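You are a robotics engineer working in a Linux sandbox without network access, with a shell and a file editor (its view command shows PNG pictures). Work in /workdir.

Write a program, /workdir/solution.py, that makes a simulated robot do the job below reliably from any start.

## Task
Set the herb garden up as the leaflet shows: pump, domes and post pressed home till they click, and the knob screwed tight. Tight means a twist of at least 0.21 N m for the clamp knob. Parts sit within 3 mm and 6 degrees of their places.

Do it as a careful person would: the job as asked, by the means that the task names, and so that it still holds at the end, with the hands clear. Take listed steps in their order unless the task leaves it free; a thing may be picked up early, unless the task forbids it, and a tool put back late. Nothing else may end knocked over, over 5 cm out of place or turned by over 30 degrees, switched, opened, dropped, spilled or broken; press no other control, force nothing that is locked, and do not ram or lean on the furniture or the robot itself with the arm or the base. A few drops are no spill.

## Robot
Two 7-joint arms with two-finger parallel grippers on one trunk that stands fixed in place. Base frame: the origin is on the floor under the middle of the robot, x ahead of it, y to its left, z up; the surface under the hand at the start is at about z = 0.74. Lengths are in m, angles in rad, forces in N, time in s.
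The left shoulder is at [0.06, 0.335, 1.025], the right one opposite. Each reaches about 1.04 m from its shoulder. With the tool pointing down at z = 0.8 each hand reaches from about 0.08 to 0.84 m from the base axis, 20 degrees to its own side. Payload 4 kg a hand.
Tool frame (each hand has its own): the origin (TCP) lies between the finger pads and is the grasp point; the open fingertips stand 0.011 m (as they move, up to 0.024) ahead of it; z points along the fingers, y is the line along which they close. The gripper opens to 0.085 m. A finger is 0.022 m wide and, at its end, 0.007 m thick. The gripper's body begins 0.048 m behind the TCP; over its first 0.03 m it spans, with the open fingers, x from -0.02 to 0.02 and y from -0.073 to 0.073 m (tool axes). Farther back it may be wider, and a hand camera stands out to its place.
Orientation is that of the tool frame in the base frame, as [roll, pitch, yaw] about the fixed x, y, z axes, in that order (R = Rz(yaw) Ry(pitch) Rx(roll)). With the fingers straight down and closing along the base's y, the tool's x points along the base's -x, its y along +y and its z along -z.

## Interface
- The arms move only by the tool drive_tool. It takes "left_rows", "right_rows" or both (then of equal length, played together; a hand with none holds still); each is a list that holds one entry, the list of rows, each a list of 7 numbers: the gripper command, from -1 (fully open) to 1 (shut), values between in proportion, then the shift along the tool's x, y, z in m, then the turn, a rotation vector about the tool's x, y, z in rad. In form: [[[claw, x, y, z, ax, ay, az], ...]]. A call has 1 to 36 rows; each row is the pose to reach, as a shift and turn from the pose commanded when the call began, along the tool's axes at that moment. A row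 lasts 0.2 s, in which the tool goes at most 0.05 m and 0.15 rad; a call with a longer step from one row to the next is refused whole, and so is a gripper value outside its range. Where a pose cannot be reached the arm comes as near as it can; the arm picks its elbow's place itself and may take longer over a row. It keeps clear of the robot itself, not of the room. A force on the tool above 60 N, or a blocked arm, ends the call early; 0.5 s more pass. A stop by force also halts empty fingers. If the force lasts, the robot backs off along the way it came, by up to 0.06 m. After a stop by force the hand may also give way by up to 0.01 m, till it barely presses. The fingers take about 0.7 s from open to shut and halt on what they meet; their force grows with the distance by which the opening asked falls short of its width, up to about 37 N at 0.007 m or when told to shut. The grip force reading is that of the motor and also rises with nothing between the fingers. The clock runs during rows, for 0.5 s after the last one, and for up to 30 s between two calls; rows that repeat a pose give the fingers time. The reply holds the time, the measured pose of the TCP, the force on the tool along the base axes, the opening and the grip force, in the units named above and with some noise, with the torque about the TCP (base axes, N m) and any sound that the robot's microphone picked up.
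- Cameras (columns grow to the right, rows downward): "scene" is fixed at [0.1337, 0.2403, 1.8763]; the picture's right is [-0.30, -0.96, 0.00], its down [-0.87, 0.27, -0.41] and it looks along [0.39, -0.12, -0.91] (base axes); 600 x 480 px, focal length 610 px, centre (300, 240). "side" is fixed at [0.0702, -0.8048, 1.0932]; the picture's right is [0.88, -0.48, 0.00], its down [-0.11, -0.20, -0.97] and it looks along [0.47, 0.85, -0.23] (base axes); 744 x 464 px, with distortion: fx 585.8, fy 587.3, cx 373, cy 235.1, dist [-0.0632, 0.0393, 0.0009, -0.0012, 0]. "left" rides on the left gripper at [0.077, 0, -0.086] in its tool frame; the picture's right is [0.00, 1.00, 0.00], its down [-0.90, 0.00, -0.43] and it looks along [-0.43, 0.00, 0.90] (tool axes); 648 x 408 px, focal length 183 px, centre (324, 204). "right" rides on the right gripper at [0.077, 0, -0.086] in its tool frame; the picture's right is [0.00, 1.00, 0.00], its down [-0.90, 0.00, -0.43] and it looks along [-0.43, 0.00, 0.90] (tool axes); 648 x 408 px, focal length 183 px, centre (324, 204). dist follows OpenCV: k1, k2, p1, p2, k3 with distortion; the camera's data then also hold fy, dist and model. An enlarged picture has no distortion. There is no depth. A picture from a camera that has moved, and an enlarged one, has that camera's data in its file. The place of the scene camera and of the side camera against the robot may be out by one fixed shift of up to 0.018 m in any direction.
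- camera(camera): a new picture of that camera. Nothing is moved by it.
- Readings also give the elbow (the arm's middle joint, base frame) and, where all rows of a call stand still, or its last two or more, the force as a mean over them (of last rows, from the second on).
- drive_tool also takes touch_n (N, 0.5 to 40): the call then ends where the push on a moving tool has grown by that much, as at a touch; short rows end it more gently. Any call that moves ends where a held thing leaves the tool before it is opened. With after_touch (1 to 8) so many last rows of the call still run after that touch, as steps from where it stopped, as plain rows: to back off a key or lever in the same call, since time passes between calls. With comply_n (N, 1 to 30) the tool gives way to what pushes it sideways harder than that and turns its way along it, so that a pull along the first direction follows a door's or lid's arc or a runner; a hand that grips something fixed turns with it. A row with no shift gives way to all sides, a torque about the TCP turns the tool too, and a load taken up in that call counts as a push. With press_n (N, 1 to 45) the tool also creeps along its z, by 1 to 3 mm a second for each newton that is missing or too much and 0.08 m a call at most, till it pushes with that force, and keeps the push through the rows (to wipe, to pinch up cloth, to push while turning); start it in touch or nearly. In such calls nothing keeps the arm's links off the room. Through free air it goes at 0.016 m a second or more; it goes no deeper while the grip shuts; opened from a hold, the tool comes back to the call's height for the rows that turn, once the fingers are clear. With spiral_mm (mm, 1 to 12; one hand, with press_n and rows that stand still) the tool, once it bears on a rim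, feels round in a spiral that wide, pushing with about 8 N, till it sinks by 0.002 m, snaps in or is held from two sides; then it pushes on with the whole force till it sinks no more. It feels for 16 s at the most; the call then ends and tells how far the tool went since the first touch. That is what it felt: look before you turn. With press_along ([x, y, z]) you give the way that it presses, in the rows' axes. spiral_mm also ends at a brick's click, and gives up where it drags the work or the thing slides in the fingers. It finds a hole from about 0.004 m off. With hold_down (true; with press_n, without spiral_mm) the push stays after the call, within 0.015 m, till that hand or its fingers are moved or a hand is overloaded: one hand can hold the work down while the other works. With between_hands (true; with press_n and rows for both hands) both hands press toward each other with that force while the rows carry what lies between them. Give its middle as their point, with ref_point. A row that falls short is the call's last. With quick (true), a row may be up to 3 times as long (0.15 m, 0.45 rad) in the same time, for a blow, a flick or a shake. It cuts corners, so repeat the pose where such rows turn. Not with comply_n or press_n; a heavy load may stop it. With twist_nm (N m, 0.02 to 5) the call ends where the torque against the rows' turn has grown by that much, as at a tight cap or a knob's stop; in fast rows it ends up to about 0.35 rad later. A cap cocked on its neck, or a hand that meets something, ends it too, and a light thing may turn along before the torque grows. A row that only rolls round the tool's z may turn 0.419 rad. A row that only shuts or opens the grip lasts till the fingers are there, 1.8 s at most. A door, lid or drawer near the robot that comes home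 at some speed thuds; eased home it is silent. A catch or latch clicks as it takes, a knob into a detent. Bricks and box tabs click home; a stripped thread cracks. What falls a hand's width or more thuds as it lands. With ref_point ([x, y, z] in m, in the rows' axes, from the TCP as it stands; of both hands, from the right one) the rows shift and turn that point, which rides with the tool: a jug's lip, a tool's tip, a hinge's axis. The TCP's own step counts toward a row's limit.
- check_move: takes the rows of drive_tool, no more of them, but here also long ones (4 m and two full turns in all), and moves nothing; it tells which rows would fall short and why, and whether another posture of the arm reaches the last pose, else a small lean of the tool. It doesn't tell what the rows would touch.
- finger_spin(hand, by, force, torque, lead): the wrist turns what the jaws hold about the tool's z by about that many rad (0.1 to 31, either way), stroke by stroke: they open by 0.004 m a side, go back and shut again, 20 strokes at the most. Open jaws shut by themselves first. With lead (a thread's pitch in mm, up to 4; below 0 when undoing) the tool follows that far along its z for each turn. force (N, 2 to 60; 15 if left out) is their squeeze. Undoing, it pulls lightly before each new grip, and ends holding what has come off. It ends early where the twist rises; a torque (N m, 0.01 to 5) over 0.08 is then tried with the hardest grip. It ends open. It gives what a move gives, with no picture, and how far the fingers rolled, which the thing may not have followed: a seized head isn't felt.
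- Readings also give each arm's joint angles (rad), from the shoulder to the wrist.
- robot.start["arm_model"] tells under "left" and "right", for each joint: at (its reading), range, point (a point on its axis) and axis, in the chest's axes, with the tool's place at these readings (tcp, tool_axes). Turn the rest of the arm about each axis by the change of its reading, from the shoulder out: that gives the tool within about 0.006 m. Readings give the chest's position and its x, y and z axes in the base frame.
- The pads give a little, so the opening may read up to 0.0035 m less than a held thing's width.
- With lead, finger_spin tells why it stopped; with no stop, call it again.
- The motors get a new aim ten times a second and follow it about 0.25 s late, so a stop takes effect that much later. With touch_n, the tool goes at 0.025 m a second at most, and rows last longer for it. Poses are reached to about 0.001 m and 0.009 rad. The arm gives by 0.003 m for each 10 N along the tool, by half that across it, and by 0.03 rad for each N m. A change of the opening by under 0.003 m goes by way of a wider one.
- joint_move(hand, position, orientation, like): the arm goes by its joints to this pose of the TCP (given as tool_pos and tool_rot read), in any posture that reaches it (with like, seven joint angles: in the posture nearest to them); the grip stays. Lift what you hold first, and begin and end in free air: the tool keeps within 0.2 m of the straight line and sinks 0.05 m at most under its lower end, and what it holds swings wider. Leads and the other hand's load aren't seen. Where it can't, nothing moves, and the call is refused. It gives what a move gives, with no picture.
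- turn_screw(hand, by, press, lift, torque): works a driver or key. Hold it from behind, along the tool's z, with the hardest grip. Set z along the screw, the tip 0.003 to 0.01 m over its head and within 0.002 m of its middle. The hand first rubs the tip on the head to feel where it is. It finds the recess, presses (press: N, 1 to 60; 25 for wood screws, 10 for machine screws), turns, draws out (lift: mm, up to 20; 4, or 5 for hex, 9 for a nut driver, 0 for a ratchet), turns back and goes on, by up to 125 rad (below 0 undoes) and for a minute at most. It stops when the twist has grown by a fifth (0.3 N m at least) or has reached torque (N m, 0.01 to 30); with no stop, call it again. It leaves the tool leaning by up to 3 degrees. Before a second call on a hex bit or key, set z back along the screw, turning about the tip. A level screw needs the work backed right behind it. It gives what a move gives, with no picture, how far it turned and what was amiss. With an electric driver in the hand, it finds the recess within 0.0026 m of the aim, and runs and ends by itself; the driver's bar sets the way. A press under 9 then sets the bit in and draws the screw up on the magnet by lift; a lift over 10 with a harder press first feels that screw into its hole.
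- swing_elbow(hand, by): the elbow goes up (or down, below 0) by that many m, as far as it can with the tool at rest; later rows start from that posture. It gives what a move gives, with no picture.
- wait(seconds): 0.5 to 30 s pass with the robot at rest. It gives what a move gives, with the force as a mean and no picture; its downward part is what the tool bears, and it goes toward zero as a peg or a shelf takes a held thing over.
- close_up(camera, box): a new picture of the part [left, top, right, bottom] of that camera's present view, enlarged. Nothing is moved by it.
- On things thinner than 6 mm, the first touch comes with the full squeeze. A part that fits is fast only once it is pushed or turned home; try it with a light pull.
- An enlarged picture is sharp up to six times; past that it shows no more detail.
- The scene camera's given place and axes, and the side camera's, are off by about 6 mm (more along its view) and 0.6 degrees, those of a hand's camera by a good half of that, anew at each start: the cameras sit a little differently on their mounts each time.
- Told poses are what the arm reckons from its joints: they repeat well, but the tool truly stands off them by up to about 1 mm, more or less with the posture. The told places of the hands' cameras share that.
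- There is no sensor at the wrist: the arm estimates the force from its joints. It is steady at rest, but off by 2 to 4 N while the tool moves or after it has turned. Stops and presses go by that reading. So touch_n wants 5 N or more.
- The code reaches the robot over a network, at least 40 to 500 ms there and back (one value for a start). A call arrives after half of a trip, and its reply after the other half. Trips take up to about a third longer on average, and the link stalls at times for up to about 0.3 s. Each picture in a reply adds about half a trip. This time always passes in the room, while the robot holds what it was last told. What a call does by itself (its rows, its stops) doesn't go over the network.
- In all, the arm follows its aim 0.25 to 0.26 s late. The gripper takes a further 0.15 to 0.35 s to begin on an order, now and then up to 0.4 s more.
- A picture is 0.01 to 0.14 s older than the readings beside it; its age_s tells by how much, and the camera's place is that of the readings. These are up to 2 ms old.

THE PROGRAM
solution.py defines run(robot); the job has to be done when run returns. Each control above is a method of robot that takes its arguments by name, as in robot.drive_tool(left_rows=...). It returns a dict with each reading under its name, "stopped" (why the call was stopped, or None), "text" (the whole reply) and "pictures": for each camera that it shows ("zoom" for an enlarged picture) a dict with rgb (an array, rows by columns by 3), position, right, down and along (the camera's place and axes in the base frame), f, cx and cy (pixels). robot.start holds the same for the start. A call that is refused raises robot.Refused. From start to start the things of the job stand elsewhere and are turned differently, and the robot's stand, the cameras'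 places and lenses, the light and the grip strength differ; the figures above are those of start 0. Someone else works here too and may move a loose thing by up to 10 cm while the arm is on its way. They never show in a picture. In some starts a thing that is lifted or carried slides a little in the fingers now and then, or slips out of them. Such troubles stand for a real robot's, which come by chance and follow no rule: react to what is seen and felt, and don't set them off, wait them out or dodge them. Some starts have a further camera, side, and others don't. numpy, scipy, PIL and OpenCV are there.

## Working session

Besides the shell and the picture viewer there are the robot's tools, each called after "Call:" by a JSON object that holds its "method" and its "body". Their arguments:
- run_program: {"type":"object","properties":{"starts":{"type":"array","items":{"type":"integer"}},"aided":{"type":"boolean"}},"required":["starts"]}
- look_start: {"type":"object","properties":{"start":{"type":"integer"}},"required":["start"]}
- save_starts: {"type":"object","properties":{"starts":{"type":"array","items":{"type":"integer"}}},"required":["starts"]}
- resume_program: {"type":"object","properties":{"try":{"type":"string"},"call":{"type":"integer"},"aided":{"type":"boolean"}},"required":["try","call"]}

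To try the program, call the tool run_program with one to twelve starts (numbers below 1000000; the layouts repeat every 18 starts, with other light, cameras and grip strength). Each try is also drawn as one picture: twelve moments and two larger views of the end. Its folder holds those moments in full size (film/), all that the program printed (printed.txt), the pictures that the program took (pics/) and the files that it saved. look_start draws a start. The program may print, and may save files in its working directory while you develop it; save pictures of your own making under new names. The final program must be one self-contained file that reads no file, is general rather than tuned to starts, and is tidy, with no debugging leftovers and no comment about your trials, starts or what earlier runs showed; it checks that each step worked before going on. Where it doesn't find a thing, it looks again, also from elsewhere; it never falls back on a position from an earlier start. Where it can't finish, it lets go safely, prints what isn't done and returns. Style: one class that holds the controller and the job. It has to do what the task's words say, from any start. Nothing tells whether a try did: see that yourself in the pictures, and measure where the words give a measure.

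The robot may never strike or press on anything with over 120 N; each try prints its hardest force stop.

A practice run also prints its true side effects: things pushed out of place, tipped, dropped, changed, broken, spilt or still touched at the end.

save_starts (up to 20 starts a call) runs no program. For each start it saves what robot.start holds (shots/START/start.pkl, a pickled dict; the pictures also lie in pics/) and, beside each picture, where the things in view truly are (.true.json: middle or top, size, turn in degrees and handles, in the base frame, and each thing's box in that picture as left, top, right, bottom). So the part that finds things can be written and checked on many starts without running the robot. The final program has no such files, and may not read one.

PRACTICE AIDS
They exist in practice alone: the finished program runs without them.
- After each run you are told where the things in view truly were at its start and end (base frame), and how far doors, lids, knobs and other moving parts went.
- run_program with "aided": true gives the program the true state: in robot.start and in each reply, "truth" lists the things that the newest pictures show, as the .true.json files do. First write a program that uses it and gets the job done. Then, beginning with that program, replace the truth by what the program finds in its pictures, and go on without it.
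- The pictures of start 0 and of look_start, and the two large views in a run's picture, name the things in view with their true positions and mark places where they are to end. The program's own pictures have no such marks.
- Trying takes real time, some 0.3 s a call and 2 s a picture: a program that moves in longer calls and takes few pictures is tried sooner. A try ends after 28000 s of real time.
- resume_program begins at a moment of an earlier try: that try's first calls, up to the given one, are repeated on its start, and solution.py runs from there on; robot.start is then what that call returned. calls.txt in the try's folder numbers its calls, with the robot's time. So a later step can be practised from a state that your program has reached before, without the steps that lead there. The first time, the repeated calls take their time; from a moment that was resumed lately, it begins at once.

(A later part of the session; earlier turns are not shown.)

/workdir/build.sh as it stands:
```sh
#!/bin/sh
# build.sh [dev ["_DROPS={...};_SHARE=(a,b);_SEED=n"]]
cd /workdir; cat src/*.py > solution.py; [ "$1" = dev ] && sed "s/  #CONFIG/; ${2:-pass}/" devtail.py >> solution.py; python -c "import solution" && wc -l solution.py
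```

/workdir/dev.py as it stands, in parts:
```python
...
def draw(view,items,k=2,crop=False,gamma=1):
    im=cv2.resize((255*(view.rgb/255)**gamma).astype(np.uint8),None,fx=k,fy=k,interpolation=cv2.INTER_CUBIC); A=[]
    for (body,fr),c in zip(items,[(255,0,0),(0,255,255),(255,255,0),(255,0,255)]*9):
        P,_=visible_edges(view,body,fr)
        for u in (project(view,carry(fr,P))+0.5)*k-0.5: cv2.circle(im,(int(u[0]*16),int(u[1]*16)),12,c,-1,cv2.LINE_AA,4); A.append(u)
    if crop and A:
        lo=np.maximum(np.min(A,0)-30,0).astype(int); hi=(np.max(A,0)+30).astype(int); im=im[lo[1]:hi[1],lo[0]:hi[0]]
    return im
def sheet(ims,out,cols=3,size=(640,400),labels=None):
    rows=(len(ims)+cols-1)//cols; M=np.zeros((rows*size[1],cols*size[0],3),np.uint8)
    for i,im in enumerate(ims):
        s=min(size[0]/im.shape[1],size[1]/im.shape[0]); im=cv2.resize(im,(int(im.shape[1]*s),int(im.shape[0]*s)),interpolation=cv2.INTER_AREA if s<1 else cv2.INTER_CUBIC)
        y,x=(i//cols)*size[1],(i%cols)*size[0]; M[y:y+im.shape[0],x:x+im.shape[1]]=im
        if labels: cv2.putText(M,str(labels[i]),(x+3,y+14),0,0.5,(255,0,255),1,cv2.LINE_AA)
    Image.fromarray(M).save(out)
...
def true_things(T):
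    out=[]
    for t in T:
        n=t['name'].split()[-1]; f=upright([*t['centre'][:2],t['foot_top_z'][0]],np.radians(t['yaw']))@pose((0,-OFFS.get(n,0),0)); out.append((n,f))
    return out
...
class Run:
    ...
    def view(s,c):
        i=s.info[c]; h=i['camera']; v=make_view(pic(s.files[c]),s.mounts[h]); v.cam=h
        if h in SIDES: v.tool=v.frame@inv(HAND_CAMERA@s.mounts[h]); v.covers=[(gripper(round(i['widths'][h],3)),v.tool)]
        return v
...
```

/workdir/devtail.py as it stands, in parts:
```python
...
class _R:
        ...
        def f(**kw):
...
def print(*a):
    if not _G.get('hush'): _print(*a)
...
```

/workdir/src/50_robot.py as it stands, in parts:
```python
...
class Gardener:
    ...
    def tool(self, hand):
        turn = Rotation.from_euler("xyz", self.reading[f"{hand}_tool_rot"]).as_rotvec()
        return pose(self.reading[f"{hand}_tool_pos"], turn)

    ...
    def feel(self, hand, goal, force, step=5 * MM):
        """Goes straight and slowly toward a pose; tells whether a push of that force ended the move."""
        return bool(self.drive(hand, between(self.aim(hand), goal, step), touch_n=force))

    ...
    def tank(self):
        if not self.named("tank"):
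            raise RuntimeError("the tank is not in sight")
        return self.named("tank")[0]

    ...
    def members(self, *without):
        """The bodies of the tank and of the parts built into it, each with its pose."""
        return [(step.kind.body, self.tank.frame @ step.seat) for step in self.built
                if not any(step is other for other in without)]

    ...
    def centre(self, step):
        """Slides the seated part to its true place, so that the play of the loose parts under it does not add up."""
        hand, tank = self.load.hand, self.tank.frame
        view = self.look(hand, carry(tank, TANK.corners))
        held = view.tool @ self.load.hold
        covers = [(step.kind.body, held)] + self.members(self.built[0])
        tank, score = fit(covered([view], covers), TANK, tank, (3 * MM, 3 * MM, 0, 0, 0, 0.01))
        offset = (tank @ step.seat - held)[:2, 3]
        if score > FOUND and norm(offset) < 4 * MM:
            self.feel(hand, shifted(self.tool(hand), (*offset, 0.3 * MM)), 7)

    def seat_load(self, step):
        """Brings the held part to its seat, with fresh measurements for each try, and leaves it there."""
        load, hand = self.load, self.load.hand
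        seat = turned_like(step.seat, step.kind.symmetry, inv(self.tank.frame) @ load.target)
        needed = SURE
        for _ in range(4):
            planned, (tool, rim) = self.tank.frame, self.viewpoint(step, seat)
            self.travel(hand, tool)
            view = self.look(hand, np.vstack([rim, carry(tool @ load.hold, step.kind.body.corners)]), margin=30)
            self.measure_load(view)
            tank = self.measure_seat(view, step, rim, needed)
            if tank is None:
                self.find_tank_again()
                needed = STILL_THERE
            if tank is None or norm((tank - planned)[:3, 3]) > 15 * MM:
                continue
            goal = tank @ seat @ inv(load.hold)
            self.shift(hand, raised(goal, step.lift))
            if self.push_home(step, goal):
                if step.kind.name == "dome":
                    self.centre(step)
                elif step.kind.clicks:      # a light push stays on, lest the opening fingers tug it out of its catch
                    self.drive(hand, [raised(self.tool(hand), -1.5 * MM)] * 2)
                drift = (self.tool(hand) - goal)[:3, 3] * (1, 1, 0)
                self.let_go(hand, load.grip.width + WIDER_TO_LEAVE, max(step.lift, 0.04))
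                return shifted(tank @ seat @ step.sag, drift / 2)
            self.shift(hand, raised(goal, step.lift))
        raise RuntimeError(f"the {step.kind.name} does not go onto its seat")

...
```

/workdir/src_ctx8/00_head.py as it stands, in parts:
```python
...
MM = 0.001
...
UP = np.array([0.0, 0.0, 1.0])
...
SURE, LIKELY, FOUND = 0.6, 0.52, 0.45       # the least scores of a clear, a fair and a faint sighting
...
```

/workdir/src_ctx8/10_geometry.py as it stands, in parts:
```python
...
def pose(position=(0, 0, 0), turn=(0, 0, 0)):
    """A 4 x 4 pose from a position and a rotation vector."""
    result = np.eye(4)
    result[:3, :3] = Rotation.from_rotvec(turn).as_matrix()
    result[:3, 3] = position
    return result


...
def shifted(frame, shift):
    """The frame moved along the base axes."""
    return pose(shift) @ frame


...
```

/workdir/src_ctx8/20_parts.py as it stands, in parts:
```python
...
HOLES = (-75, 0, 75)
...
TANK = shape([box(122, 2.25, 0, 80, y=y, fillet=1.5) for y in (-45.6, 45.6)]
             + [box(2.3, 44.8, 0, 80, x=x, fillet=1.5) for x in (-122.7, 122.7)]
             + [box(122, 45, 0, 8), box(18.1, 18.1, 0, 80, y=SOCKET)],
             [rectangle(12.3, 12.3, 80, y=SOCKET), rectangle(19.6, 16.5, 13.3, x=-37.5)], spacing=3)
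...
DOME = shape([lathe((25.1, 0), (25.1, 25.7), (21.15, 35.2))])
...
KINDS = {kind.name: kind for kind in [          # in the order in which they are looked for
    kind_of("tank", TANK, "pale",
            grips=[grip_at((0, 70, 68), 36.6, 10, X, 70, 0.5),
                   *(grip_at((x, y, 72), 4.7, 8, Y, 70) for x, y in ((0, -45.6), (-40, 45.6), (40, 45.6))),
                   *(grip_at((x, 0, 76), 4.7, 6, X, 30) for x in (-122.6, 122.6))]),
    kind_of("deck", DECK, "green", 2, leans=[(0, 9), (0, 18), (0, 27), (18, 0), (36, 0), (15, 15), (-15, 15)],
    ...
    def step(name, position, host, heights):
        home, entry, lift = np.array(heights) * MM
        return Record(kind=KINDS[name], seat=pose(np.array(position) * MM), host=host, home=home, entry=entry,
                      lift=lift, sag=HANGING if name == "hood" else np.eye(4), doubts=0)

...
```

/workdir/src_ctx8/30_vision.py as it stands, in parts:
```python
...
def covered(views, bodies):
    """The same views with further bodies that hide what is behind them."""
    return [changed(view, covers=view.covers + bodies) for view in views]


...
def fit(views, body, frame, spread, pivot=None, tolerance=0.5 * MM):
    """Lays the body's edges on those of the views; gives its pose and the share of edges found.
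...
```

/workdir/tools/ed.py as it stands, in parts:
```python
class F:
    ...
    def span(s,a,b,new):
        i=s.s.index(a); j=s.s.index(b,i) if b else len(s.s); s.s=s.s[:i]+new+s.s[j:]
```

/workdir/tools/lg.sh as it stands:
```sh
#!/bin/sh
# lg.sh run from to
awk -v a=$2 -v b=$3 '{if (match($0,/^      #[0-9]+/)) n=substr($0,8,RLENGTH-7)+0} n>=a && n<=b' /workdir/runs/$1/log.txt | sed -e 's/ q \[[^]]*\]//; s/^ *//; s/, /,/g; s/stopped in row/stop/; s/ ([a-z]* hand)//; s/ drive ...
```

```bash
cd /workdir && sh tools/lg.sh 039_start77 0 36 170 | grep -v '^#' | head -40; for r in runs/039* runs/037* runs/036*; do echo $r $(grep MOUNT $r/log.txt | cut -c8-); done; grep -E "load|settle tank" runs/039_start77/log.txt | cut -c1-130 | head -40
```

```text
search leaflet x1 pic 11 0.72[916.7 159.4 753.0|y-90.4 l0.0] 1.3s
search tank x1 pic 11 0.74[719.0 163.4 740.0|y-89.5 l0.0] 2.9s
fit tank pic 11 0.79 (3.4 -3.2 12.3|0.4 0.6 0.3)  ERR(-5.3 16.7 12.4 y-0.3 tilt0)
search tank x1 pic 13 0.76[721.1 147.5 740.0|y-89.0 l0.0] 2.0s
fit tank pic 13 0.84 (1.0 0.3 -3.3|-0.2 0.0 -0.1)  ERR(0.7 3.7 -3.3 y-0.2 tilt0)
search tank x1 pic 15 0.82[725.0 143.1 740.0|y-89.1 l0.0] 1.5s
fit tank pic 15 0.83 (0.0 0.1 -1.1|-0.1 0.1 0.0)  ERR(4.4 0.3 -1.2 y-0.0 tilt0)
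search tank x1 pic 17 0.71[719.4 138.7 740.0|y-89.3 l0.0] 1.8s
fit tank pic 17 0.79 (-0.4 1.2 -3.4|0.2 -0.1 0.0)  ERR(-0.3 -3.6 -3.4 y-0.3 tilt0)
fit tank pic 17 0.77 (0.0 0.0 0.1|0.0 -0.0 0.0)  ERR(0.7 3.7 -3.3 y-0.1 tilt0)
fit tank pic 17 0.78 (0.0 0.0 -0.1|-0.0 -0.1 -0.0)  ERR(4.4 0.3 -1.3 y-0.1 tilt0)
fit tank pic 17 0.71 (-0.2 0.1 -0.2|0.0 0.2 0.1)  ERR(-0.2 -3.5 -3.6 y-0.2 tilt0)
MOUNT (-0.8 3.5 -1.6|-0.2 0.2 -0.4) err 0.68
search tank x1 pic 21 0.78[721.2 142.0 740.0|y-88.9 l0.0] 1.5s
fit tank pic 21 0.83 (0.7 -0.9 2.1|-0.4 0.2 -0.0)  ERR(-0.3 -1.5 2.0 y0.0 tilt0)
search tank x1 pic 23 0.76[724.8 142.5 740.0|y-88.8 l0.0] 1.6s
fit tank pic 23 0.78 (0.7 -0.9 1.8|0.0 -0.3 -0.2)  ERR(3.1 -0.7 1.8 y-0.0 tilt0)
search tank x1 pic 25 0.71[725.6 147.2 740.0|y-88.8 l0.0] 1.7s
fit tank pic 25 0.77 (1.0 -1.5 2.6|0.5 -0.5 -0.4)  ERR(2.9 3.8 2.8 y-0.1 tilt0)
fit tank pic 25 0.76 (0.1 0.0 -0.0|0.0 -0.0 -0.0)  ERR(-0.3 -1.6 1.9 y0.0 tilt0)
fit tank pic 25 0.71 (0.2 -0.2 0.3|-0.0 -0.3 -0.2)  ERR(3.0 -0.8 2.1 y-0.2 tilt0)
fit tank pic 25 0.69 (-0.0 0.1 -0.1|-0.1 -0.1 -0.0)  ERR(3.0 3.9 2.7 y-0.2 tilt0)
MOUNT (-2.0 3.0 2.3|0.4 -0.1 0.1) err 0.83
search tank x1 pic 32 0.74[719.0 163.4 740.0|y-89.5 l0.0] 1.3s
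fit tank pic 32 0.79 (3.6 -3.3 12.5|0.4 0.5 0.3)  ERR(-5.3 16.7 12.6 y-0.3 tilt0)
MOUNT (9.5 -1.9 9.4|-0.4 0.4 -0.1) err 0.15
search leaflet x1 pic 32 0.79[913.9 144.1 753.0|y-89.8 l0.0] 1.2s
search deck x1 pic 32 0.82[450.1 423.9 740.0|y146.4 l0.0] ERR(0.1 2.9 0.0 y-0.6 tilt0) 1.4s
search hood x1 pic 32 0.95[733.3 497.4 740.0|y-112.5 l0.0] ERR(1.9 2.9 -0.0 y-0.5 tilt0) 2.4s
search pump x1 pic 32 0.87[623.7 144.6 740.0|y63.5 l0.0] ERR(1.7 1.6 0.0 y-1.5 tilt0) 0.7s
search knob x1 pic 32 0.73[656.2 -120.9 740.0|y-0.0 l0.0] ERR(1.2 1.1 0.0 tilt0) 0.6s
search basket x1 pic 32 0.79[825.2 -56.6 740.0|y-0.0 l0.0] ERR(1.2 0.4 0.0 tilt0) 0.78[422.9 -169.2 740.0|y-0.0 l0.0] ERR(0.9 0.8 0.0 tilt0) 0.78[596.4 -50.1 740.0|y-0.0 
search dome x1 pic 32 0.80[874.7 -200.8 740.0|y-0.0 l0.0] ERR(0.7 0.2 -2.4 tilt0) 0.79[640.8 -244.7 740.0|y-0.0 l0.0] ERR(0.8 0.3 -2.4 tilt0) 0.79[766.9 -292.0 740.0|y-0.
search plug x1 pic 32 0.93[724.5 -184.0 740.0|y-0.0 l0.0] ERR(1.5 0.0 -0.2 tilt0) 0.89[460.6 222.4 740.0|y-0.0 l0.0] ERR(0.6 1.4 -0.2 tilt0) 0.85[510.5 44.8 740.0|y-0.0 l
search post x1 pic 32 0.6s
search packed post x1 pic 32 0.71[864.9 276.9 746.0|y7.3 l0.0] 1.1s
settle post pic 32 0.76 col 1.00 0.70 (1.5 0.7 0.0|0.0 0.0 0.3)  ERR(2.3 1.8 0.1 y-0.5 tilt0)
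PLAN pump [623.7 144.6 740.0|y63.5 l0.0] left grip [ 0.  0. 15.] head -26>1 tilt 12>12 to [721.8 181.7 748.0|y90.9 l0.0] cost 0.3 0.2s #32
settle tank pic 34 0.86 col 1.00 0.90 (0.0 -1.3 0.0|0.0 0.0 0.5)  ERR(0.3 1.7 0.0 y0.4 tilt0) 0.1s
settle pump pic 34 0.77 col 0.98 1.00 (-1.6 1.0 0.0|0.0 0.0 3.0)  ERR(0.1 0.6 0.0 y1.6 tilt0) 0.0s
runs/039_start68 (-5.7 2.2 -1.4|0.2 0.1 0.4) err 0.92 (1.3 0.6 1.5|-0.0 -0.0 -0.1) err 0.49 (-5.1 -1.9 11.5|-0.3 -0.0 -0.0) err 0.13
runs/039_start72 (-1.4 -2.6 -4.1|-0.2 -0.0 0.1) err 0.44 (-0.8 2.3 -1.6|-0.0 0.2 -0.2) err 1.14 (3.4 -3.7 10.1|0.5 0.5 -0.5) err 0.14
runs/039_start73 (0.1 -1.2 -8.9|-0.2 -0.2 -0.2) err 0.57 (-2.2 -0.1 -0.5|0.1 0.2 -0.5) err 0.53 (11.5 -3.4 8.4|-0.3 0.4 0.2) err 0.16
runs/039_start75 (2.0 -2.1 -1.5|-0.1 0.2 -0.0) err 0.40 (1.5 -0.7 4.9|0.3 -0.4 -0.4) err 0.85 (-0.5 6.8 -3.7|-0.0 -0.0 0.4) err 0.14
runs/039_start77 (-0.8 3.5 -1.6|-0.2 0.2 -0.4) err 0.68 (-2.0 3.0 2.3|0.4 -0.1 0.1) err 0.83 (9.5 -1.9 9.4|-0.4 0.4 -0.1) err 0.15
runs/037_start63 (-0.7 -2.0 -2.0|0.1 -0.1 -0.1) err 0.34 (-3.0 -0.1 6.4|-0.1 0.2 -0.2) err 0.58 (10.0 -0.9 -2.7|-0.7 -0.0 0.1) err 0.25
runs/037_start64 (-1.0 0.8 0.6|0.1 -0.4 -0.2) err 0.66 (2.2 0.1 -0.5|0.1 0.2 0.1) err 0.81 (2.4 8.5 1.3|-0.5 -0.4 0.6) err 0.16
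runs/037_start65 (1.5 -1.3 -0.9|0.1 0.0 -0.3) err 0.62 (-4.7 0.6 9.3|-0.3 0.3 0.1) err 0.39 (-1.2 -3.8 2.1|0.0 0.4 0.1) err 0.13
runs/036_start59 (-0.9 -1.8 -7.7|-0.2 -0.2 0.2) err 0.79 (-1.3 -5.6 -1.5|0.1 -0.3 -0.3) err 0.42 (3.2 -3.1 -7.5|-0.3 -0.2 0.2) err 0.21
runs/036_start62 (-0.6 -1.0 -5.6|-0.0 0.1 -0.1) err 0.38 (0.4 -0.6 -3.9|-0.0 0.1 -0.0) err 0.68 (-13.1 -5.2 21.5|-0.1 -0.2 0.6) err 0.23
   settle tank pic 34 0.86 col 1.00 0.90 (0.0 -1.3 0.0|0.0 0.0 0.5)  ERR(0.3 1.7 0.0 y0.4 tilt0) 0.1s
   load pump pic 42 0.82/0.83 (0.0 1.0 -0.2|0.0 0.1 0.2)  ERR(0.3 1.2 -0.3 y0.4 tilt0)
   settle tank pic 42 0.81 col 1.00 0.37 (0.2 0.9 0.0|0.0 0.0 0.0)  ERR(1.2 1.5 0.0 y0.4 tilt0) 0.1s
   load deck pic 60 0.89/0.89 (0.5 -0.2 0.2|0.2 -0.2 0.6)  ERR(0.8 0.1 -0.1 y0.5 tilt0)
   settle tank pic 61 0.81 col 1.00 0.67 (0.2 -1.0 -0.0|0.0 0.0 -0.1)  ERR(1.2 1.2 -0.0 y0.3 tilt0) 0.2s
   load basket pic 80 0.80/0.81 (0.2 0.3 0.4|0.6 -0.2 -0.1)  ERR(0.6 0.2 0.4 tilt1)
   settle tank pic 80 0.79 col 1.00 0.70 (0.2 -0.1 0.0|0.0 0.0 0.1)  ERR(1.1 1.0 -0.0 y0.4 tilt0) 0.1s
   load basket pic 99 0.76/0.77 (-0.7 -0.4 0.1|-0.3 0.6 0.1)  ERR(1.0 0.2 1.1 tilt1)
   settle tank pic 99 0.75 col 1.00 0.87 (0.2 1.5 0.0|0.0 0.0 -0.1)  ERR(2.6 0.8 -0.0 y0.3 tilt0) 3.4s
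   load basket pic 119 0.80/0.80 (-0.6 0.7 0.6|0.6 0.3 0.0)  ERR(0.0 -0.2 0.5 tilt0)
   settle tank pic 119 0.79 col 1.00 0.27 (-0.8 -0.2 0.0|0.0 0.0 0.2)  ERR(2.4 1.7 -0.0 y0.6 tilt0) 0.0s
   load plug pic 141 0.80/0.80 (0.0 -0.6 0.0|-0.5 -0.0 0.0)  ERR(0.7 0.3 0.6 tilt0)
   settle tank pic 141 0.63 col 1.00 0.60 (0.2 0.2 0.0|0.0 0.0 -0.8)  ERR(2.6 1.3 -0.0 y-0.3 tilt0) 4.1s
   load plug pic 160 0.87/0.87 (-1.2 1.9 -0.4|0.3 0.3 0.0)  ERR(0.7 0.0 -0.1 tilt0)
   settle tank pic 160 0.73 col 1.00 0.93 (0.5 -0.4 0.0|0.0 0.0 0.5)  ERR(2.2 0.9 -0.0 y0.3 tilt0) 4.6s
   load plug pic 177 0.86/0.86 (-1.0 1.5 -0.4|0.4 0.3 0.0)  ERR(-0.0 -0.8 -0.3 tilt0)
   settle tank pic 177 0.74 col 1.00 0.33 (0.5 0.4 -0.0|0.0 0.0 -0.2)  ERR(2.7 0.4 -0.0 y0.1 tilt0) 2.9s
   load dome pic 195 0.86/0.85 (0.7 0.4 1.8|0.4 -0.9 -0.0)  ERR(1.3 1.3 -0.2 tilt0)
   settle tank pic 195 0.65 col 1.00 0.67 (-1.0 0.6 -0.0|0.0 0.0 -0.3)  ERR(3.2 1.4 -0.0 y-0.2 tilt0) 4.0s
   load dome pic 216 0.87/0.87 (-0.3 0.4 0.4|-0.3 -0.3 0.0)  ERR(0.6 -0.1 -2.1 tilt0)
   settle tank pic 216 0.76 col 1.00 0.87 (-0.1 -1.5 0.0|0.0 0.0 0.3)  ERR(1.7 1.6 -0.0 y0.1 tilt0) 4.6s
   load dome pic 236 0.82/0.83 (0.1 -0.0 1.8|0.2 -0.2 0.0)  ERR(0.4 0.3 -0.9 tilt0)
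   settle tank pic 236 0.72 col 1.00 0.37 (0.2 0.3 0.0|0.0 0.0 -0.5)  ERR(2.0 1.2 -0.0 y-0.5 tilt0) 4.5s
   settle tank pic 248 0.78 col 1.00 0.53 (0.7 -1.1 -0.0|0.0 0.0 0.8)  ERR(1.0 0.7 -0.0 y0.3 tilt0) 0.1s
   settle tank pic 258 0.78 col 1.00 0.53 (0.8 -0.7 -0.0|0.0 0.0 0.7)  ERR(0.8 0.6 -0.0 y0.9 tilt0) 0.1s
   load post pic 268 0.84/0.84 (-1.7 1.1 -0.2|0.4 0.3 0.4)  ERR(0.7 0.7 -0.7 y-0.5 tilt1)
   settle tank pic 269 0.72 col 1.00 0.48 (0.4 -0.5 0.0|0.0 0.0 0.1)  ERR(0.3 0.2 -0.0 y1.1 tilt0) 3.7s
   load hood pic 289 0.78/0.79 (-0.0 -0.7 0.3|-0.4 0.1 0.1)  ERR(0.9 0.6 -0.6 y0.9 tilt0)
   settle tank pic 290 0.83 col 1.00 0.65 (-0.7 0.4 -0.0|0.0 0.0 -0.1)  ERR(0.7 0.9 -0.0 y1.0 tilt0) 0.1s
   load knob pic 307 0.81/0.82 (-1.0 0.6 0.0|0.2 0.3 0.0)  ERR(1.2 0.3 0.4 tilt0)
   settle tank pic 307 0.72 col 1.00 0.83 (0.5 -0.2 0.0|0.0 0.0 0.2)  ERR(0.5 0.5 -0.0 y1.1 tilt0) 3.0s
```

```bash
cd /workdir && sed -n 1,60p dev.py | cut -c1-220
```

```text
import os; os.environ["OPENBLAS_NUM_THREADS"]="1"; os.environ["OMP_NUM_THREADS"]="1"
import glob,json,os,sys
from PIL import Image
for _f in sorted(glob.glob('/workdir/src/*.py')): exec(compile(open(_f).read(),_f,'exec'))
np.set_printoptions(precision=4,suppress=True,linewidth=170)
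CAMF=np.eye(4); CAMF[:3,3]=[0.0768,0,-0.0865]; CAMF[:3,:3]=Rotation.from_matrix(np.array([[0,1,0],[-0.90283,0,-0.43],[-0.43,0,0.90283]]).T).as_matrix()
def pic(f):
    p=json.load(open(f[:-4]+'.json')); p['rgb']=np.array(Image.open(f).convert('RGB')); return p
def draw(view,items,k=2,crop=False,gamma=1):
    im=cv2.resize((255*(view.rgb/255)**gamma).astype(np.uint8),None,fx=k,fy=k,interpolation=cv2.INTER_CUBIC); A=[]
    for (body,fr),c in zip(items,[(255,0,0),(0,255,255),(255,255,0),(255,0,255)]*9):
        P,_=visible_edges(view,body,fr)
        for u in (project(view,carry(fr,P))+0.5)*k-0.5: cv2.circle(im,(int(u[0]*16),int(u[1]*16)),12,c,-1,cv2.LINE_AA,4); A.append(u)
    if crop and A:
        lo=np.maximum(np.min(A,0)-30,0).astype(int); hi=(np.max(A,0)+30).astype(int); im=im[lo[1]:hi[1],lo[0]:hi[0]]
    return im
def sheet(ims,out,cols=3,size=(640,400),labels=None):
    rows=(len(ims)+cols-1)//cols; M=np.zeros((rows*size[1],cols*size[0],3),np.uint8)
    for i,im in enumerate(ims):
        s=min(size[0]/im.shape[1],size[1]/im.shape[0]); im=cv2.resize(im,(int(im.shape[1]*s),int(im.shape[0]*s)),interpolation=cv2.INTER_AREA if s<1 else cv2.INTER_CUBIC)
        y,x=(i//cols)*size[1],(i%cols)*size[0]; M[y:y+im.shape[0],x:x+im.shape[1]]=im
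        if labels: cv2.putText(M,str(labels[i]),(x+3,y+14),0,0.5,(255,0,255),1,cv2.LINE_AA)
    Image.fromarray(M).save(out)
def backp(view,uv,fr=np.eye(4),axis=2,val=0):
    "pixel -> point (mm) on plane axis=val (mm) of frame fr"
    e=carry(inv(fr),view.eye); d=fr[:3,:3].T@view.frame[:3,:3]@np.r_[(np.array(uv)-view.centre)/view.f,1]
    return ((e+d*(val*MM-e[axis])/d[axis])/MM).round(2)
def rect(view,fr,a0,a1,b0,b1,val,axis=2,ppm=8,grid=5,stretch=True):
    "rectified picture of a plane of frame fr with mm ticks"
    a=np.arange(a0,a1,1/ppm); b=np.arange(b1,b0,-1/ppm); A,B=np.meshgrid(a,b); L=[A,B]; L.insert(axis,np.full_like(A,val))
    im=sample(view.rgb,project(view,carry(fr,np.stack(L,-1)*MM)))
    if stretch: lo,hi=np.percentile(im,[1,99]); im=np.clip((im-lo)/(hi-lo),0,1)**stretch*255
    im=np.ascontiguousarray(im.astype(np.uint8))
    for x in range(int(np.ceil(a0/grid))*grid,int(a1),grid):
        u=int(round((x-a0)*ppm)); cv2.putText(im,str(x),(u-8,im.shape[0]-4),0,0.35,(255,0,255),1,cv2.LINE_AA)
        for y in range(int(np.ceil(b0/grid))*grid,int(b1),grid):
            v=int(round((b1-y)*ppm)); cv2.drawMarker(im,(u,v),(255,0,0),0,3); cv2.putText(im,str(y),(0,v+4),0,0.35,(255,0,255),1)
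    return im
def peaks(view,fr,p0,p1,thr=0.02,w=2):
    "edge positions (mm) along a line in frame fr"
    p0=np.array(p0,float);p1=np.array(p1,float); n=int(norm(p1-p0)*10); ax=np.argmax(abs(p1-p0))
    P=p0+(p1-p0)*np.linspace(0,1,n+1)[:,None]; uv=project(view,carry(fr,P*MM)); d=uv[-1]-uv[0]; ppm=norm(d)/n; d/=norm(d)
    c=np.mean([sample(view.rgb,(uv+k*d[::-1]*(1,-1))[None]) for k in range(-w,w+1)],0)[0]; s=max(0.7/ppm,1)
    lv=ndimage.gaussian_filter1d(c,4*s,axis=0); g=ndimage.gaussian_filter1d(c,s,axis=0,order=1)*2.5*np.hypot(s,1.1/ppm)
    m=norm(tones_of(lv+.01*g)-tones_of(lv),axis=-1)*100
    return ' '.join('%.1f(%.2f)'%(P[i,ax],m[i]) for i in range(2,n-1) if m[i]>thr and m[i]==m[max(0,i-4):i+5].max())
def mosaic(files):
    P=[pic(f) for f in files]; p=dict(P[0]); p['rgb']=np.vstack([np.hstack([P[0]['rgb'],P[1]['rgb']]),np.hstack([P[2]['rgb'],P[3]['rgb']])]); return p
OFFS={'tank':.018,'hood':.030}
def true_things(T):
    out=[]
    for t in T:
        n=t['name'].split()[-1]; f=upright([*t['centre'][:2],t['foot_top_z'][0]],np.radians(t['yaw']))@pose((0,-OFFS.get(n,0),0)); out.append((n,f))
    return out
def scene_of(s):
    if s<=10: return mosaic(sorted(glob.glob(f'runs/010_start{s}/pics/*zoom.png'))[4:]), json.load(open(f'runs/010_start{s}/truth.json'))
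    P=[pic(f) for f in sorted(glob.glob(f'runs/011_start{s}/pics/*zoom.png'))[2:6]]; p=dict(P[0]); im=np.zeros((952,1190,3),np.uint8)
    for q in P:
        x,y=int(round(p['cx']-q['cx'])),int(round(p['cy']-q['cy'])); im[y:y+480,x:x+600]=q['rgb']
    p['rgb']=im; return p, json.load(open(f'runs/011_start{s}/truth.json'))
```

```bash
cd /workdir && sed -n 60,90p dev.py | cut -c1-260; cat > tools/centretest.py <<'EOF'
import re; exec(open('dev.py').read())
np.set_printoptions(precision=1)
E=[]; ims=[]
for r in sorted(glob.glob('runs/039*')):
    run=Run(r[5:]); T=open(r+'/log.txt').read()
    for k in map(int,re.findall(r'PUSH dome True.*\n +fit tank pic (\d+)',T)):
        import pickle; P=pickle.load(open(r+'/dev.pkl','rb'))[k]; view=run.view(k); tank=[f for n,f in P['things'] if n=='tank'][0]
        held=view.tool@P['hold']; seat=min([pose((x*MM,0,83*MM)) for x in HOLES],key=lambda s:norm((tank@s-held)[:3,3]))
        mem=lambda t:[(KINDS[n].body,t@s) for n,s in P['built']]
        tt=true_things(P['truth']); t0=[f for n,f in tt if n=='tank'][0]; d0=min([(t0@seat-f)[:2,3] for n,f in tt if n=='dome'],key=norm)/MM
        a,sa=fit(covered([view],[(DOME,held)]+mem(tank)[1:]),TANK,tank,(3*MM,3*MM,0,0,0,0.01)); da=(a@seat-held)[:2,3]/MM
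        b,sb=fit(covered([view],[(DOME,held)]+mem(tank)[1:]),TANK,tank,(3*MM,3*MM,3*MM,0,0,0.015))
        c,sc=fit(covered([view],mem(b)),DOME,b@seat,(3*MM,3*MM,0,0,0,0)); db=(b@seat-c)[:2,3]/MM
        print(r[-2:],k,'true',d0,'A %.2f'%sa,da-d0,'B %.2f %.2f z %.1f'%(sb,sc,(b-tank)[2,3]/MM),db-d0); E.append([norm(da-d0),norm(db-d0)])
        ims.append(draw(view,[(TANK,b),(DOME,c)]))
print(np.sqrt(np.mean(np.square(E),0)).round(2).tolist()); sheet(ims[-6:],'v/s.png')
EOF
python tools/centretest.py
```

```text
    p['rgb']=im; return p, json.load(open(f'runs/011_start{s}/truth.json'))
def pics_of(run):
    calls=[int(l.split()[0]) for l in open(f'{run}/calls.txt') if l.split() and l.split()[-1] in('camera','close_up')]
    files=sorted([f for f in glob.glob(f'{run}/pics/*.png') if not os.path.basename(f).startswith('000_')],key=lambda f:int(os.path.basename(f).split('_')[0]))
    assert len(calls)==len(files),(len(calls),len(files))
    return dict(zip(calls,files))
import pickle
class Run:
    def __init__(s,name): s.d='runs/'+name; s.files=pics_of(s.d); s.info=pickle.load(open(s.d+'/dev.pkl','rb')); s.mounts=s.info[max(s.info)]['mounts']
    def view(s,c):
        i=s.info[c]; h=i['camera']; v=make_view(pic(s.files[c]),s.mounts[h]); v.cam=h
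        if h in SIDES: v.tool=v.frame@inv(HAND_CAMERA@s.mounts[h]); v.covers=[(gripper(round(i['widths'][h],3)),v.tool)]
        return v
    def true(s,c,name): return [f for n,f in true_things(s.info[c]['truth']) if n==name]
def _bodies(R,c,skip=()):
    I=R.info[c]; B={**{k:K.body for k,K in KINDS.items()},'block':BLOCK,'leaflet':LEAFLET}; B['tank']=joined([(B[n],s) for n,s in I['built']])
    return [(B[n],f) for n,f in I['things'] if n not in skip]
def _scene(R,c):
    P=[pic(R.files[c+k]) for k in range(5)]; p={**P[0],'rgb':np.vstack([np.hstack([P[1]['rgb'],P[3]['rgb']]),np.hstack([P[2]['rgb'],P[4]['rgb']])]),**{k:2*P[0][k] for k in('f','cx','cy')}}
    return make_view(p,R.mounts['scene'])
Run.bodies=_bodies; Run.scene=_scene; Run.scenes=lambda R:[c for c in sorted(R.info) if R.info[c]['camera']=='scene'][::5]
68 218 true [-1.7 -0.6] A 0.81 [0.  0.2] B 0.81 0.89 z 0.1 [0.2 0.2]
68 236 true [-1.6 -1. ] A 0.82 [-0.3 -0.1] B 0.82 0.84 z 0.1 [-0.2 -0.1]
68 255 true [-0.6 -0.4] A 0.60 [-1.1  0.1] B 0.74 0.79 z 0.9 [-0.8  0.1]
72 191 true [-1.6 -0.3] A 0.66 [0.7 0.7] B 0.78 0.86 z 0.8 [0.4 0.2]
72 211 true [-1.9  0.2] A 0.75 [0.2 0.3] B 0.75 0.80 z 0.0 [ 0.4 -0. ]
72 229 true [-2.3 -0.4] A 0.82 [ 0.8 -0.1] B 0.83 0.79 z 0.3 [ 1.1 -0.3]
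73 216 true [-0.6 -1.3] A 0.82 [-0.5 -0.5] B 0.83 0.84 z 0.3 [-0.3 -0.7]
73 237 true [-1.1 -0.6] A 0.83 [0.1 0.4] B 0.83 0.80 z 0.0 [0.2 0.3]
73 255 true [-1.5  0.1] A 0.78 [ 0.6 -0.4] B 0.78 0.79 z 0.2 [ 0.6 -0.4]
75 196 true [-1.5 -0.3] A 0.81 [-0.6  0.2] B 0.85 0.88 z 0.5 [-0.4 -0.3]
75 215 true [-1.8 -0.2] A 0.64 [ 0.3 -0.4] B 0.77 0.86 z 1.1 [ 0.3 -0.8]
75 236 true [-2.  -0.1] A 0.78 [ 0.3 -0.5] B 0.81 0.81 z 0.5 [ 0.3 -0.7]
77 199 true [-1.7 -0.3] A 0.56 [-0.1  1.2] B 0.77 0.74 z 1.3 [0.1 0.1]
77 220 true [-2.  -0.3] A 0.78 [0.3 0.4] B 0.78 0.80 z -0.1 [0.6 0.2]
77 240 true [-1.3 -1.3] A 0.63 [0.2 0.7] B 0.76 0.81 z 1.5 [0.1 0.3]
[0.71, 0.62]
```

```bash
cd /workdir && python - <<'EOF'
import sys; sys.path.insert(0,'tools')
from ed import F
with F('src/50_robot.py') as f:
    f.span('''        held = view.tool @ self.load.hold
        covers = [(step.kind.body, held)]''','''    def seat_load(''','''        covers = [(step.kind.body, view.tool @ self.load.hold)] + self.members(self.built[0])
        tank, tank_score = fit(covered([view], covers), TANK, tank, (3 * MM, 3 * MM, 3 * MM, 0, 0, 0.015))
        place = tank @ step.seat
        frame, score = fit(covered([view], self.members()), step.kind.body, place, (3 * MM, 3 * MM, 0, 0, 0, 0))
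        if min(score, tank_score) > FOUND:
            self.feel(hand, shifted(self.tool(hand), (place - frame)[:3, 3] + 0.3 * MM * UP), 7)

''')
EOF
./build.sh dev; awk 'length>120' src/*.py; sh tools/lg.sh 039_start77 318 382 150 | grep -v "^#" ; sh tools/lg.sh 039_start77 318 382 190 | grep finge | tail -12
```

```text
1929 solution.py
fit hood pic 333 0.83 (-2.2 1.0 0.0|0.0 0.0 -1.6)  ERR(1.2 1.3 -0.0 y0.6 tilt0)
fit tank pic 333 0.74 (-0.3 -0.1 0.0|0.0 0.0 -0.1)  ERR(0.4 0.8 -0.0 y1.0 tilt0)
HOOD -1.4
PLAN hood [595.3 145.0 955.0|y-89.4 l0.0] left grip [60.  0. 10.] head -89>-89 tilt 0>0 to [595.3 145.0 955.0|y-89.4 l0.0] cost 2.4 0.3s #333
TAKE True w 44.2
settle knob pic 346 0.63 col 1.00 1.00 (2.0 3.4 0.0|0.0 0.0 -0.0)  ERR(2.8 -0.5 6.0 tilt0)
fit hood pic 357 0.83 (0.1 1.4 -0.0|0.0 0.0 0.4)  ERR(0.5 1.3 -0.0 y0.4 tilt0)
fit tank pic 357 0.71 (1.5 0.2 -0.0|0.0 0.0 1.5)  ERR(-0.3 1.7 -0.0 y0.4 tilt0)
HOOD -1.1
PLAN hood [595.6 143.1 955.0|y-87.6 l0.0] left grip [60.  0. 10.] head -88>-88 tilt 0>-0 to [595.6 143.1 955.0|y-87.6 l0.0] cost 2.2 0.4s #357
TAKE True w 44.2
settle knob pic 370 0.65 col 1.00 1.00 (2.6 3.3 0.0|0.0 0.0 0.0)  ERR(3.0 -0.7 6.0 tilt0)
fit hood pic 381 0.83 (0.7 1.1 -0.0|0.0 0.0 0.5)  ERR(0.6 1.1 -0.0 y0.9 tilt0)
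fit tank pic 381 0.73 (0.8 0.0 -0.0|0.0 0.0 0.4)  ERR(-0.3 1.1 -0.0 y0.8 tilt0)
HOOD 0.1
Done: all parts are home and the knob is tight.
END left [] tight True cpu 106
#319 t807.4 l finge 0  [0.6594,0.1449,1.0018] F [-4.1,1.9,-1.2] w 0.0451 T [-0.32,-0.79,-0.02] fingers rolled: 15.533 strokes: 6
#322 t879.0 l finge 0  [0.6596,0.1444,1.0012] F [-4.0,2.4,-2.9] w 0.0448 T [-0.15,-0.4,0.14] fingers rolled: 15.533 strokes: 6
#325 t929.0 l finge 0  [0.6596,0.145,1.0045] F [2.4,-1.3,1.0] w 0.0461 T [0.14,0.34,-0.1] fingers rolled: 6.789 strokes: 5 stopped: the twist at the wrist rose to the torque asked for
#328 t944.3 l finge 0  [0.6608,0.1445,1.0052] F [0.4,-0.9,1.4] w 0.0461 T [0.24,-0.05,0.15] fingers rolled: 0.035 strokes: 2 stopped: the twist at the wrist rose to the torque asked for
#349 t987.5 l finge 0  [0.6638,0.1427,1.0049] F [1.5,0.1,-1.6] w 0.0461 T [0.05,0.23,0.04] fingers rolled: 0.017 strokes: 2 stopped: the twist at the wrist rose to the torque asked for
#352 t1003.2 l finge 0  [0.6635,0.1424,1.0043] F [-0.8,0.1,-1.2] w 0.0461 T [-0.11,-0.35,-0.07] fingers rolled: 0.017 strokes: 2 stopped: the twist at the wrist rose to the torque asked for
#373 t1047.4 l finge 0  [0.6635,0.1427,1.0048] F [1.6,-1.0,0.9] w 0.0461 T [0.3,0.46,0.15] fingers rolled: 0.035 strokes: 2 stopped: the twist at the wrist rose to the torque asked for
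#376 t1062.4 l finge 0  [0.6637,0.1423,1.0047] F [0.6,0.2,-2.1] w 0.0461 T [-0.33,0.07,0.09] fingers rolled: 0.017 strokes: 2 stopped: the twist at the wrist rose to the torque asked for
```

```bash
cd /workdir && ./build.sh dev "_DROPS={'pump':1,'deck':1,'basket':1,'plug':1,'dome':1,'post':1,'hood':1,'knob':1};_SHARE=(0,0.4);_SEED=3"
```

```text
1929 solution.py
```

Call:
{"method": "run_program", "body": {"starts": [78,79,80,81,82,83], "aided": true}}

```text
start 78: the program ran to its end; ended at 3376 s after 1503 calls; force stops 0; side effects: none; picture: runs/040_start78/film.png
truly, at the start (base frame, m): herb garden tank middle [0.666, 0.111, 0.78], turned -88.0 degrees; planting deck middle [0.385, 0.286, 0.746], turned 162.0 degrees; net basket middle [0.505, 0.158, 0.765], turned 105.0 degrees; basil seed plug middle [0.472, -0.159, 0.769], turned 167.0 degrees; net basket middle [0.503, 0.04, 0.765], turned 2.0 degrees; basil seed plug middle [0.375, -0.254, 0.769], turned -60.0 degrees; net basket middle [0.592, -0.283, 0.765], turned 94.0 degrees; basil seed plug middle [0.651, -0.117, 0.769], turned 90.0 degrees; grow light hood middle [0.488, 0.519, 0.75], turned -50.0 degrees; water pump middle [0.467, -0.046, 0.755], turned -63.0 degrees; grow dome middle [0.768, -0.27, 0.76], turned 56.0 degrees; grow dome middle [0.746, -0.092, 0.76], turned 29.0 degrees; grow dome middle [0.567, -0.13, 0.76], turned -177.0 degrees; lamp post middle [0.734, 0.335, 0.847], turned -119.0 degrees; clamp knob middle [0.388, 0.12, 0.75], turned 175.0 degrees
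truly, at the end (base frame, m): herb garden tank middle [0.599, 0.111, 0.78], turned -88.0 degrees; planting deck middle [0.582, 0.109, 0.814], turned 92.0 degrees; net basket middle [0.582, 0.11, 0.809], turned 107.0 degrees; basil seed plug middle [0.581, 0.11, 0.817], turned -162.0 degrees; net basket middle [0.584, 0.034, 0.809], turned -7.0 degrees; basil seed plug middle [0.584, 0.034, 0.817], turned -67.0 degrees; net basket middle [0.579, 0.185, 0.809], turned -176.0 degrees; basil seed plug middle [0.579, 0.184, 0.817], turned 153.0 degrees; grow light hood middle [0.611, 0.111, 0.964], turned -87.0 degrees; water pump middle [0.58, 0.147, 0.763], turned -88.0 degrees; grow dome middle [0.584, 0.034, 0.843], turned 75.0 degrees; grow dome middle [0.579, 0.185, 0.843], turned 32.0 degrees; grow dome middle [0.582, 0.11, 0.843], turned 155.0 degrees; lamp post middle [0.647, 0.113, 0.887], turned -87.0 degrees; clamp knob middle [0.411, -0.066, 0.755], turned 90.0 degrees

start 79: the program ran to its end; ended at 1658 s after 593 calls; force stops 0; side effects: none; picture: runs/040_start79/film.png
truly, at the start (base frame, m): herb garden tank middle [0.637, 0.171, 0.78], turned -90.0 degrees; planting deck middle [0.428, 0.459, 0.746], turned 33.0 degrees; net basket middle [0.758, -0.057, 0.765], turned 88.0 degrees; basil seed plug middle [0.424, -0.115, 0.769], turned -60.0 degrees; net basket middle [0.576, -0.347, 0.765], turned -176.0 degrees; basil seed plug middle [0.666, 0.003, 0.769], turned 78.0 degrees; net basket middle [0.509, -0.117, 0.765], turned 64.0 degrees; basil seed plug middle [0.598, -0.17, 0.769], turned -169.0 degrees; grow light hood middle [0.637, 0.442, 0.75], turned -83.0 degrees; water pump middle [0.419, 0.162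, 0.755], turned -23.0 degrees; grow dome middle [0.758, 0.2, 0.76], turned 117.0 degrees; grow dome middle [0.511, 0.112, 0.76], turned 49.0 degrees; grow dome middle [0.795, -0.179, 0.76], turned -77.0 degrees; lamp post middle [0.776, 0.365, 0.847], turned -90.0 degrees; clamp knob middle [0.501, 0.188, 0.75], turned -139.0 degrees; packing block middle [0.776, 0.365, 0.757], turned -90.0 degrees
truly, at the end (base frame, m): herb garden tank middle [0.619, 0.17, 0.78], turned -91.0 degrees; planting deck middle [0.601, 0.17, 0.814], turned 89.0 degrees; net basket middle [0.601, 0.171, 0.809], turned 103.0 degrees; basil seed plug middle [0.599, 0.095, 0.817], turned -31.0 degrees; net basket middle [0.602, 0.246, 0.809], turned 176.0 degrees; basil seed plug middle [0.601, 0.171, 0.817], turned 91.0 degrees; net basket middle [0.6, 0.095, 0.809], turned 93.0 degrees; basil seed plug middle [0.602, 0.246, 0.817], turned -78.0 degrees; grow light hood middle [0.638, 0.443, 0.75], turned -84.0 degrees; water pump middle [0.602, 0.208, 0.763], turned 89.0 degrees; grow dome middle [0.602, 0.246, 0.843], turned 71.0 degrees; grow dome middle [0.601, 0.171, 0.843], turned -11.0 degrees; grow dome middle [0.6, 0.095, 0.843], turned -63.0 degrees; lamp post middle [0.644, 0.316, 0.75], turned -82.0 degrees; clamp knob middle [0.501, 0.188, 0.75], turned -139.0 degrees

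start 80: the program ran to its end; ended at 3368 s after 782 calls; force stops 0; side effects: none; picture: runs/040_start80/film.png
truly, at the start (base frame, m): herb garden tank middle [0.643, 0.183, 0.78], turned -89.0 degrees; planting deck middle [0.408, 0.422, 0.746], turned -83.0 degrees; net basket middle [0.512, -0.298, 0.765], turned 104.0 degrees; basil seed plug middle [0.593, -0.319, 0.769], turned 54.0 degrees; net basket middle [0.705, -0.06, 0.765], turned 91.0 degrees; basil seed plug middle [0.745, 0.048, 0.769], turned 85.0 degrees; net basket middle [0.53, 0.116, 0.765], turned -9.0 degrees; basil seed plug middle [0.56, -0.193, 0.769], turned -96.0 degrees; grow light hood middle [0.629, 0.494, 0.75], turned -88.0 degrees; water pump middle [0.625, 0.345, 0.755], turned -19.0 degrees; grow dome middle [0.63, -0.244, 0.76], turned -91.0 degrees; grow dome middle [0.556, -0.043, 0.76], turned 106.0 degrees; grow dome middle [0.716, -0.181, 0.76], turned 128.0 degrees; lamp post middle [0.735, 0.36, 0.847], turned -90.0 degrees; clamp knob middle [0.537, 0.257, 0.75], turned -132.0 degrees; packing block middle [0.735, 0.36, 0.757], turned -90.0 degrees
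truly, at the end (base frame, m): herb garden tank middle [0.634, 0.226, 0.78], turned -89.0 degrees; planting deck middle [0.617, 0.225, 0.814], turned -89.0 degrees; net basket middle [0.616, 0.225, 0.809], turned 49.0 degrees; basil seed plug middle [0.617, 0.225, 0.817], turned -105.0 degrees; net basket middle [0.618, 0.149, 0.809], turned 93.0 degrees; basil seed plug middle [0.615, 0.3, 0.817], turned 86.0 degrees; net basket middle [0.615, 0.3, 0.809], turned -38.0 degrees; basil seed plug middle [0.619, 0.15, 0.817], turned -90.0 degrees; grow light hood middle [0.628, 0.494, 0.75], turned -89.0 degrees; water pump middle [0.615, 0.263, 0.763], turned -89.0 degrees; grow dome middle [0.615, 0.3, 0.843], turned 36.0 degrees; grow dome middle [0.616, 0.225, 0.843], turned 104.0 degrees; grow dome middle [0.618, 0.149, 0.843], turned 130.0 degrees; lamp post middle [0.722, 0.334, 0.875], turned -97.0 degrees; clamp knob middle [0.537, 0.257, 0.75], turned -132.0 degrees

start 81: the program ran to its end; ended at 1892 s after 679 calls; force stops 0; side effects: none; picture: runs/040_start81/film.png
truly, at the start (base frame, m): herb garden tank middle [0.749, 0.232, 0.78], turned 94.0 degrees; planting deck middle [0.422, 0.569, 0.746], turned -3.0 degrees; net basket middle [0.615, 0.273, 0.765], turned -117.0 degrees; basil seed plug middle [0.495, 0.302, 0.769], turned 146.0 degrees; net basket middle [0.424, 0.172, 0.765], turned 169.0 degrees; basil seed plug middle [0.463, 0.019, 0.769], turned 105.0 degrees; net basket middle [0.556, 0.161, 0.765], turned -16.0 degrees; basil seed plug middle [0.528, 0.037, 0.769], turned 11.0 degrees; grow light hood middle [0.661, 0.57, 0.75], turned -87.0 degrees; water pump middle [0.496, 0.382, 0.755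], turned 143.0 degrees; grow dome middle [0.63, -0.143, 0.76], turned 119.0 degrees; grow dome middle [0.664, -0.033, 0.76], turned -17.0 degrees; grow dome middle [0.63, 0.072, 0.76], turned 177.0 degrees; lamp post middle [0.801, 0.477, 0.847], turned -81.0 degrees; clamp knob middle [0.582, 0.409, 0.75], turned -50.0 degrees
truly, at the end (base frame, m): herb garden tank middle [0.699, 0.233, 0.78], turned 96.0 degrees; planting deck middle [0.717, 0.236, 0.814], turned -85.0 degrees; net basket middle [0.71, 0.31, 0.809], turned -171.0 degrees; basil seed plug middle [0.709, 0.31, 0.817], turned 152.0 degrees; net basket middle [0.717, 0.236, 0.809], turned -93.0 degrees; basil seed plug middle [0.723, 0.162, 0.817], turned -52.0 degrees; net basket middle [0.724, 0.161, 0.809], turned 5.0 degrees; basil seed plug middle [0.717, 0.235, 0.817], turned 17.0 degrees; grow light hood middle [0.687, 0.233, 0.965], turned 96.0 degrees; water pump middle [0.721, 0.198, 0.763], turned 96.0 degrees; grow dome middle [0.724, 0.161, 0.843], turned -109.0 degrees; grow dome middle [0.717, 0.236, 0.843], turned -30.0 degrees; grow dome middle [0.71, 0.31, 0.843], turned 112.0 degrees; lamp post middle [0.651, 0.228, 0.887], turned 5.0 degrees; clamp knob middle [0.651, 0.228, 0.985], turned -70.0 degrees

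start 82: the program ran to its end; ended at 2373 s after 813 calls; force stops 0; side effects: none; picture: runs/040_start82/film.png
truly, at the start (base frame, m): herb garden tank middle [0.74, 0.117, 0.78], turned -89.0 degrees; planting deck middle [0.45, 0.298, 0.746], turned 7.0 degrees; net basket middle [0.582, 0.1, 0.765], turned 125.0 degrees; basil seed plug middle [0.686, -0.064, 0.769], turned 133.0 degrees; net basket middle [0.755, -0.297, 0.765], turned -34.0 degrees; basil seed plug middle [0.848, -0.191, 0.769], turned -17.0 degrees; net basket middle [0.485, 0.13, 0.765], turned 164.0 degrees; basil seed plug middle [0.519, -0.21, 0.769], turned 68.0 degrees; grow light hood middle [0.706, 0.397, 0.75], turned -90.0 degrees; water pump middle [0.618, 0.192, 0.755], turned 94.0 degrees; grow dome middle [0.563, -0.021, 0.76], turned 89.0 degrees; grow dome middle [0.815, -0.085, 0.76], turned 155.0 degrees; grow dome middle [0.432, -0.243, 0.76], turned -78.0 degrees; lamp post middle [0.893, 0.221, 0.847], turned -70.0 degrees; clamp knob middle [0.681, -0.297, 0.75], turned -129.0 degrees
truly, at the end (base frame, m): herb garden tank middle [0.604, 0.141, 0.78], turned -89.0 degrees; planting deck middle [0.587, 0.14, 0.814], turned 92.0 degrees; net basket middle [0.587, 0.141, 0.809], turned 111.0 degrees; basil seed plug middle [0.587, 0.14, 0.817], turned 150.0 degrees; net basket middle [0.589, 0.065, 0.809], turned 133.0 degrees; basil seed plug middle [0.589, 0.064, 0.817], turned -15.0 degrees; net basket middle [0.585, 0.215, 0.809], turned -179.0 degrees; basil seed plug middle [0.585, 0.215, 0.817], turned -82.0 degrees; grow light hood middle [0.417, 0.133, 0.792], turned 120.0 degrees; water pump middle [0.586, 0.178, 0.763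], turned 91.0 degrees; grow dome middle [0.587, 0.141, 0.843], turned 75.0 degrees; grow dome middle [0.589, 0.065, 0.843], turned 141.0 degrees; grow dome middle [0.585, 0.215, 0.843], turned -131.0 degrees; lamp post middle [0.652, 0.142, 0.887], turned -177.0 degrees; clamp knob middle [0.681, -0.297, 0.75], turned -129.0 degrees

start 83: the program ran to its end; ended at 4365 s after 1069 calls; force stops 0; side effects: none; picture: runs/040_start83/film.png
truly, at the start (base frame, m): herb garden tank middle [0.759, 0.15, 0.78], turned -79.0 degrees; planting deck middle [0.463, 0.487, 0.746], turned -100.0 degrees; net basket middle [0.571, 0.335, 0.765], turned -80.0 degrees; basil seed plug middle [0.512, 0.144, 0.769], turned -152.0 degrees; net basket middle [0.408, 0.121, 0.765], turned -137.0 degrees; basil seed plug middle [0.806, -0.046, 0.769], turned -25.0 degrees; net basket middle [0.619, 0.138, 0.765], turned -168.0 degrees; basil seed plug middle [0.616, -0.207, 0.769], turned -177.0 degrees; grow light hood middle [0.744, 0.57, 0.75], turned -88.0 degrees; water pump middle [0.717, 0.357, 0.755], turned 82.0 degrees; grow dome middle [0.704, -0.126, 0.76], turned -88.0 degrees; grow dome middle [0.585, 0.023, 0.76], turned -98.0 degrees; grow dome middle [0.504, 0.004, 0.76], turned -62.0 degrees; lamp post middle [0.839, 0.471, 0.847], turned -87.0 degrees; clamp knob middle [0.524, -0.127, 0.75], turned 112.0 degrees
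truly, at the end (base frame, m): herb garden tank middle [0.624, 0.172, 0.78], turned -75.0 degrees; planting deck middle [0.607, 0.167, 0.814], turned -75.0 degrees; net basket middle [0.587, 0.239, 0.809], turned -98.0 degrees; basil seed plug middle [0.587, 0.239, 0.817], turned -136.0 degrees; net basket middle [0.627, 0.095, 0.809], turned -76.0 degrees; basil seed plug middle [0.607, 0.168, 0.817], turned -10.0 degrees; net basket middle [0.607, 0.167, 0.809], turned 178.0 degrees; basil seed plug middle [0.628, 0.094, 0.817], turned -177.0 degrees; grow light hood middle [0.86, 0.453, 0.75], turned -92.0 degrees; water pump middle [0.596, 0.204, 0.763], turned 106.0 degrees; grow dome middle [0.587, 0.239, 0.843], turned -144.0 degrees; grow dome middle [0.607, 0.167, 0.843], turned -143.0 degrees; grow dome middle [0.627, 0.095, 0.843], turned -62.0 degrees; lamp post middle [0.67, 0.185, 0.887], turned -74.0 degrees; clamp knob middle [0.524, -0.127, 0.75], turned 112.0 degrees
```

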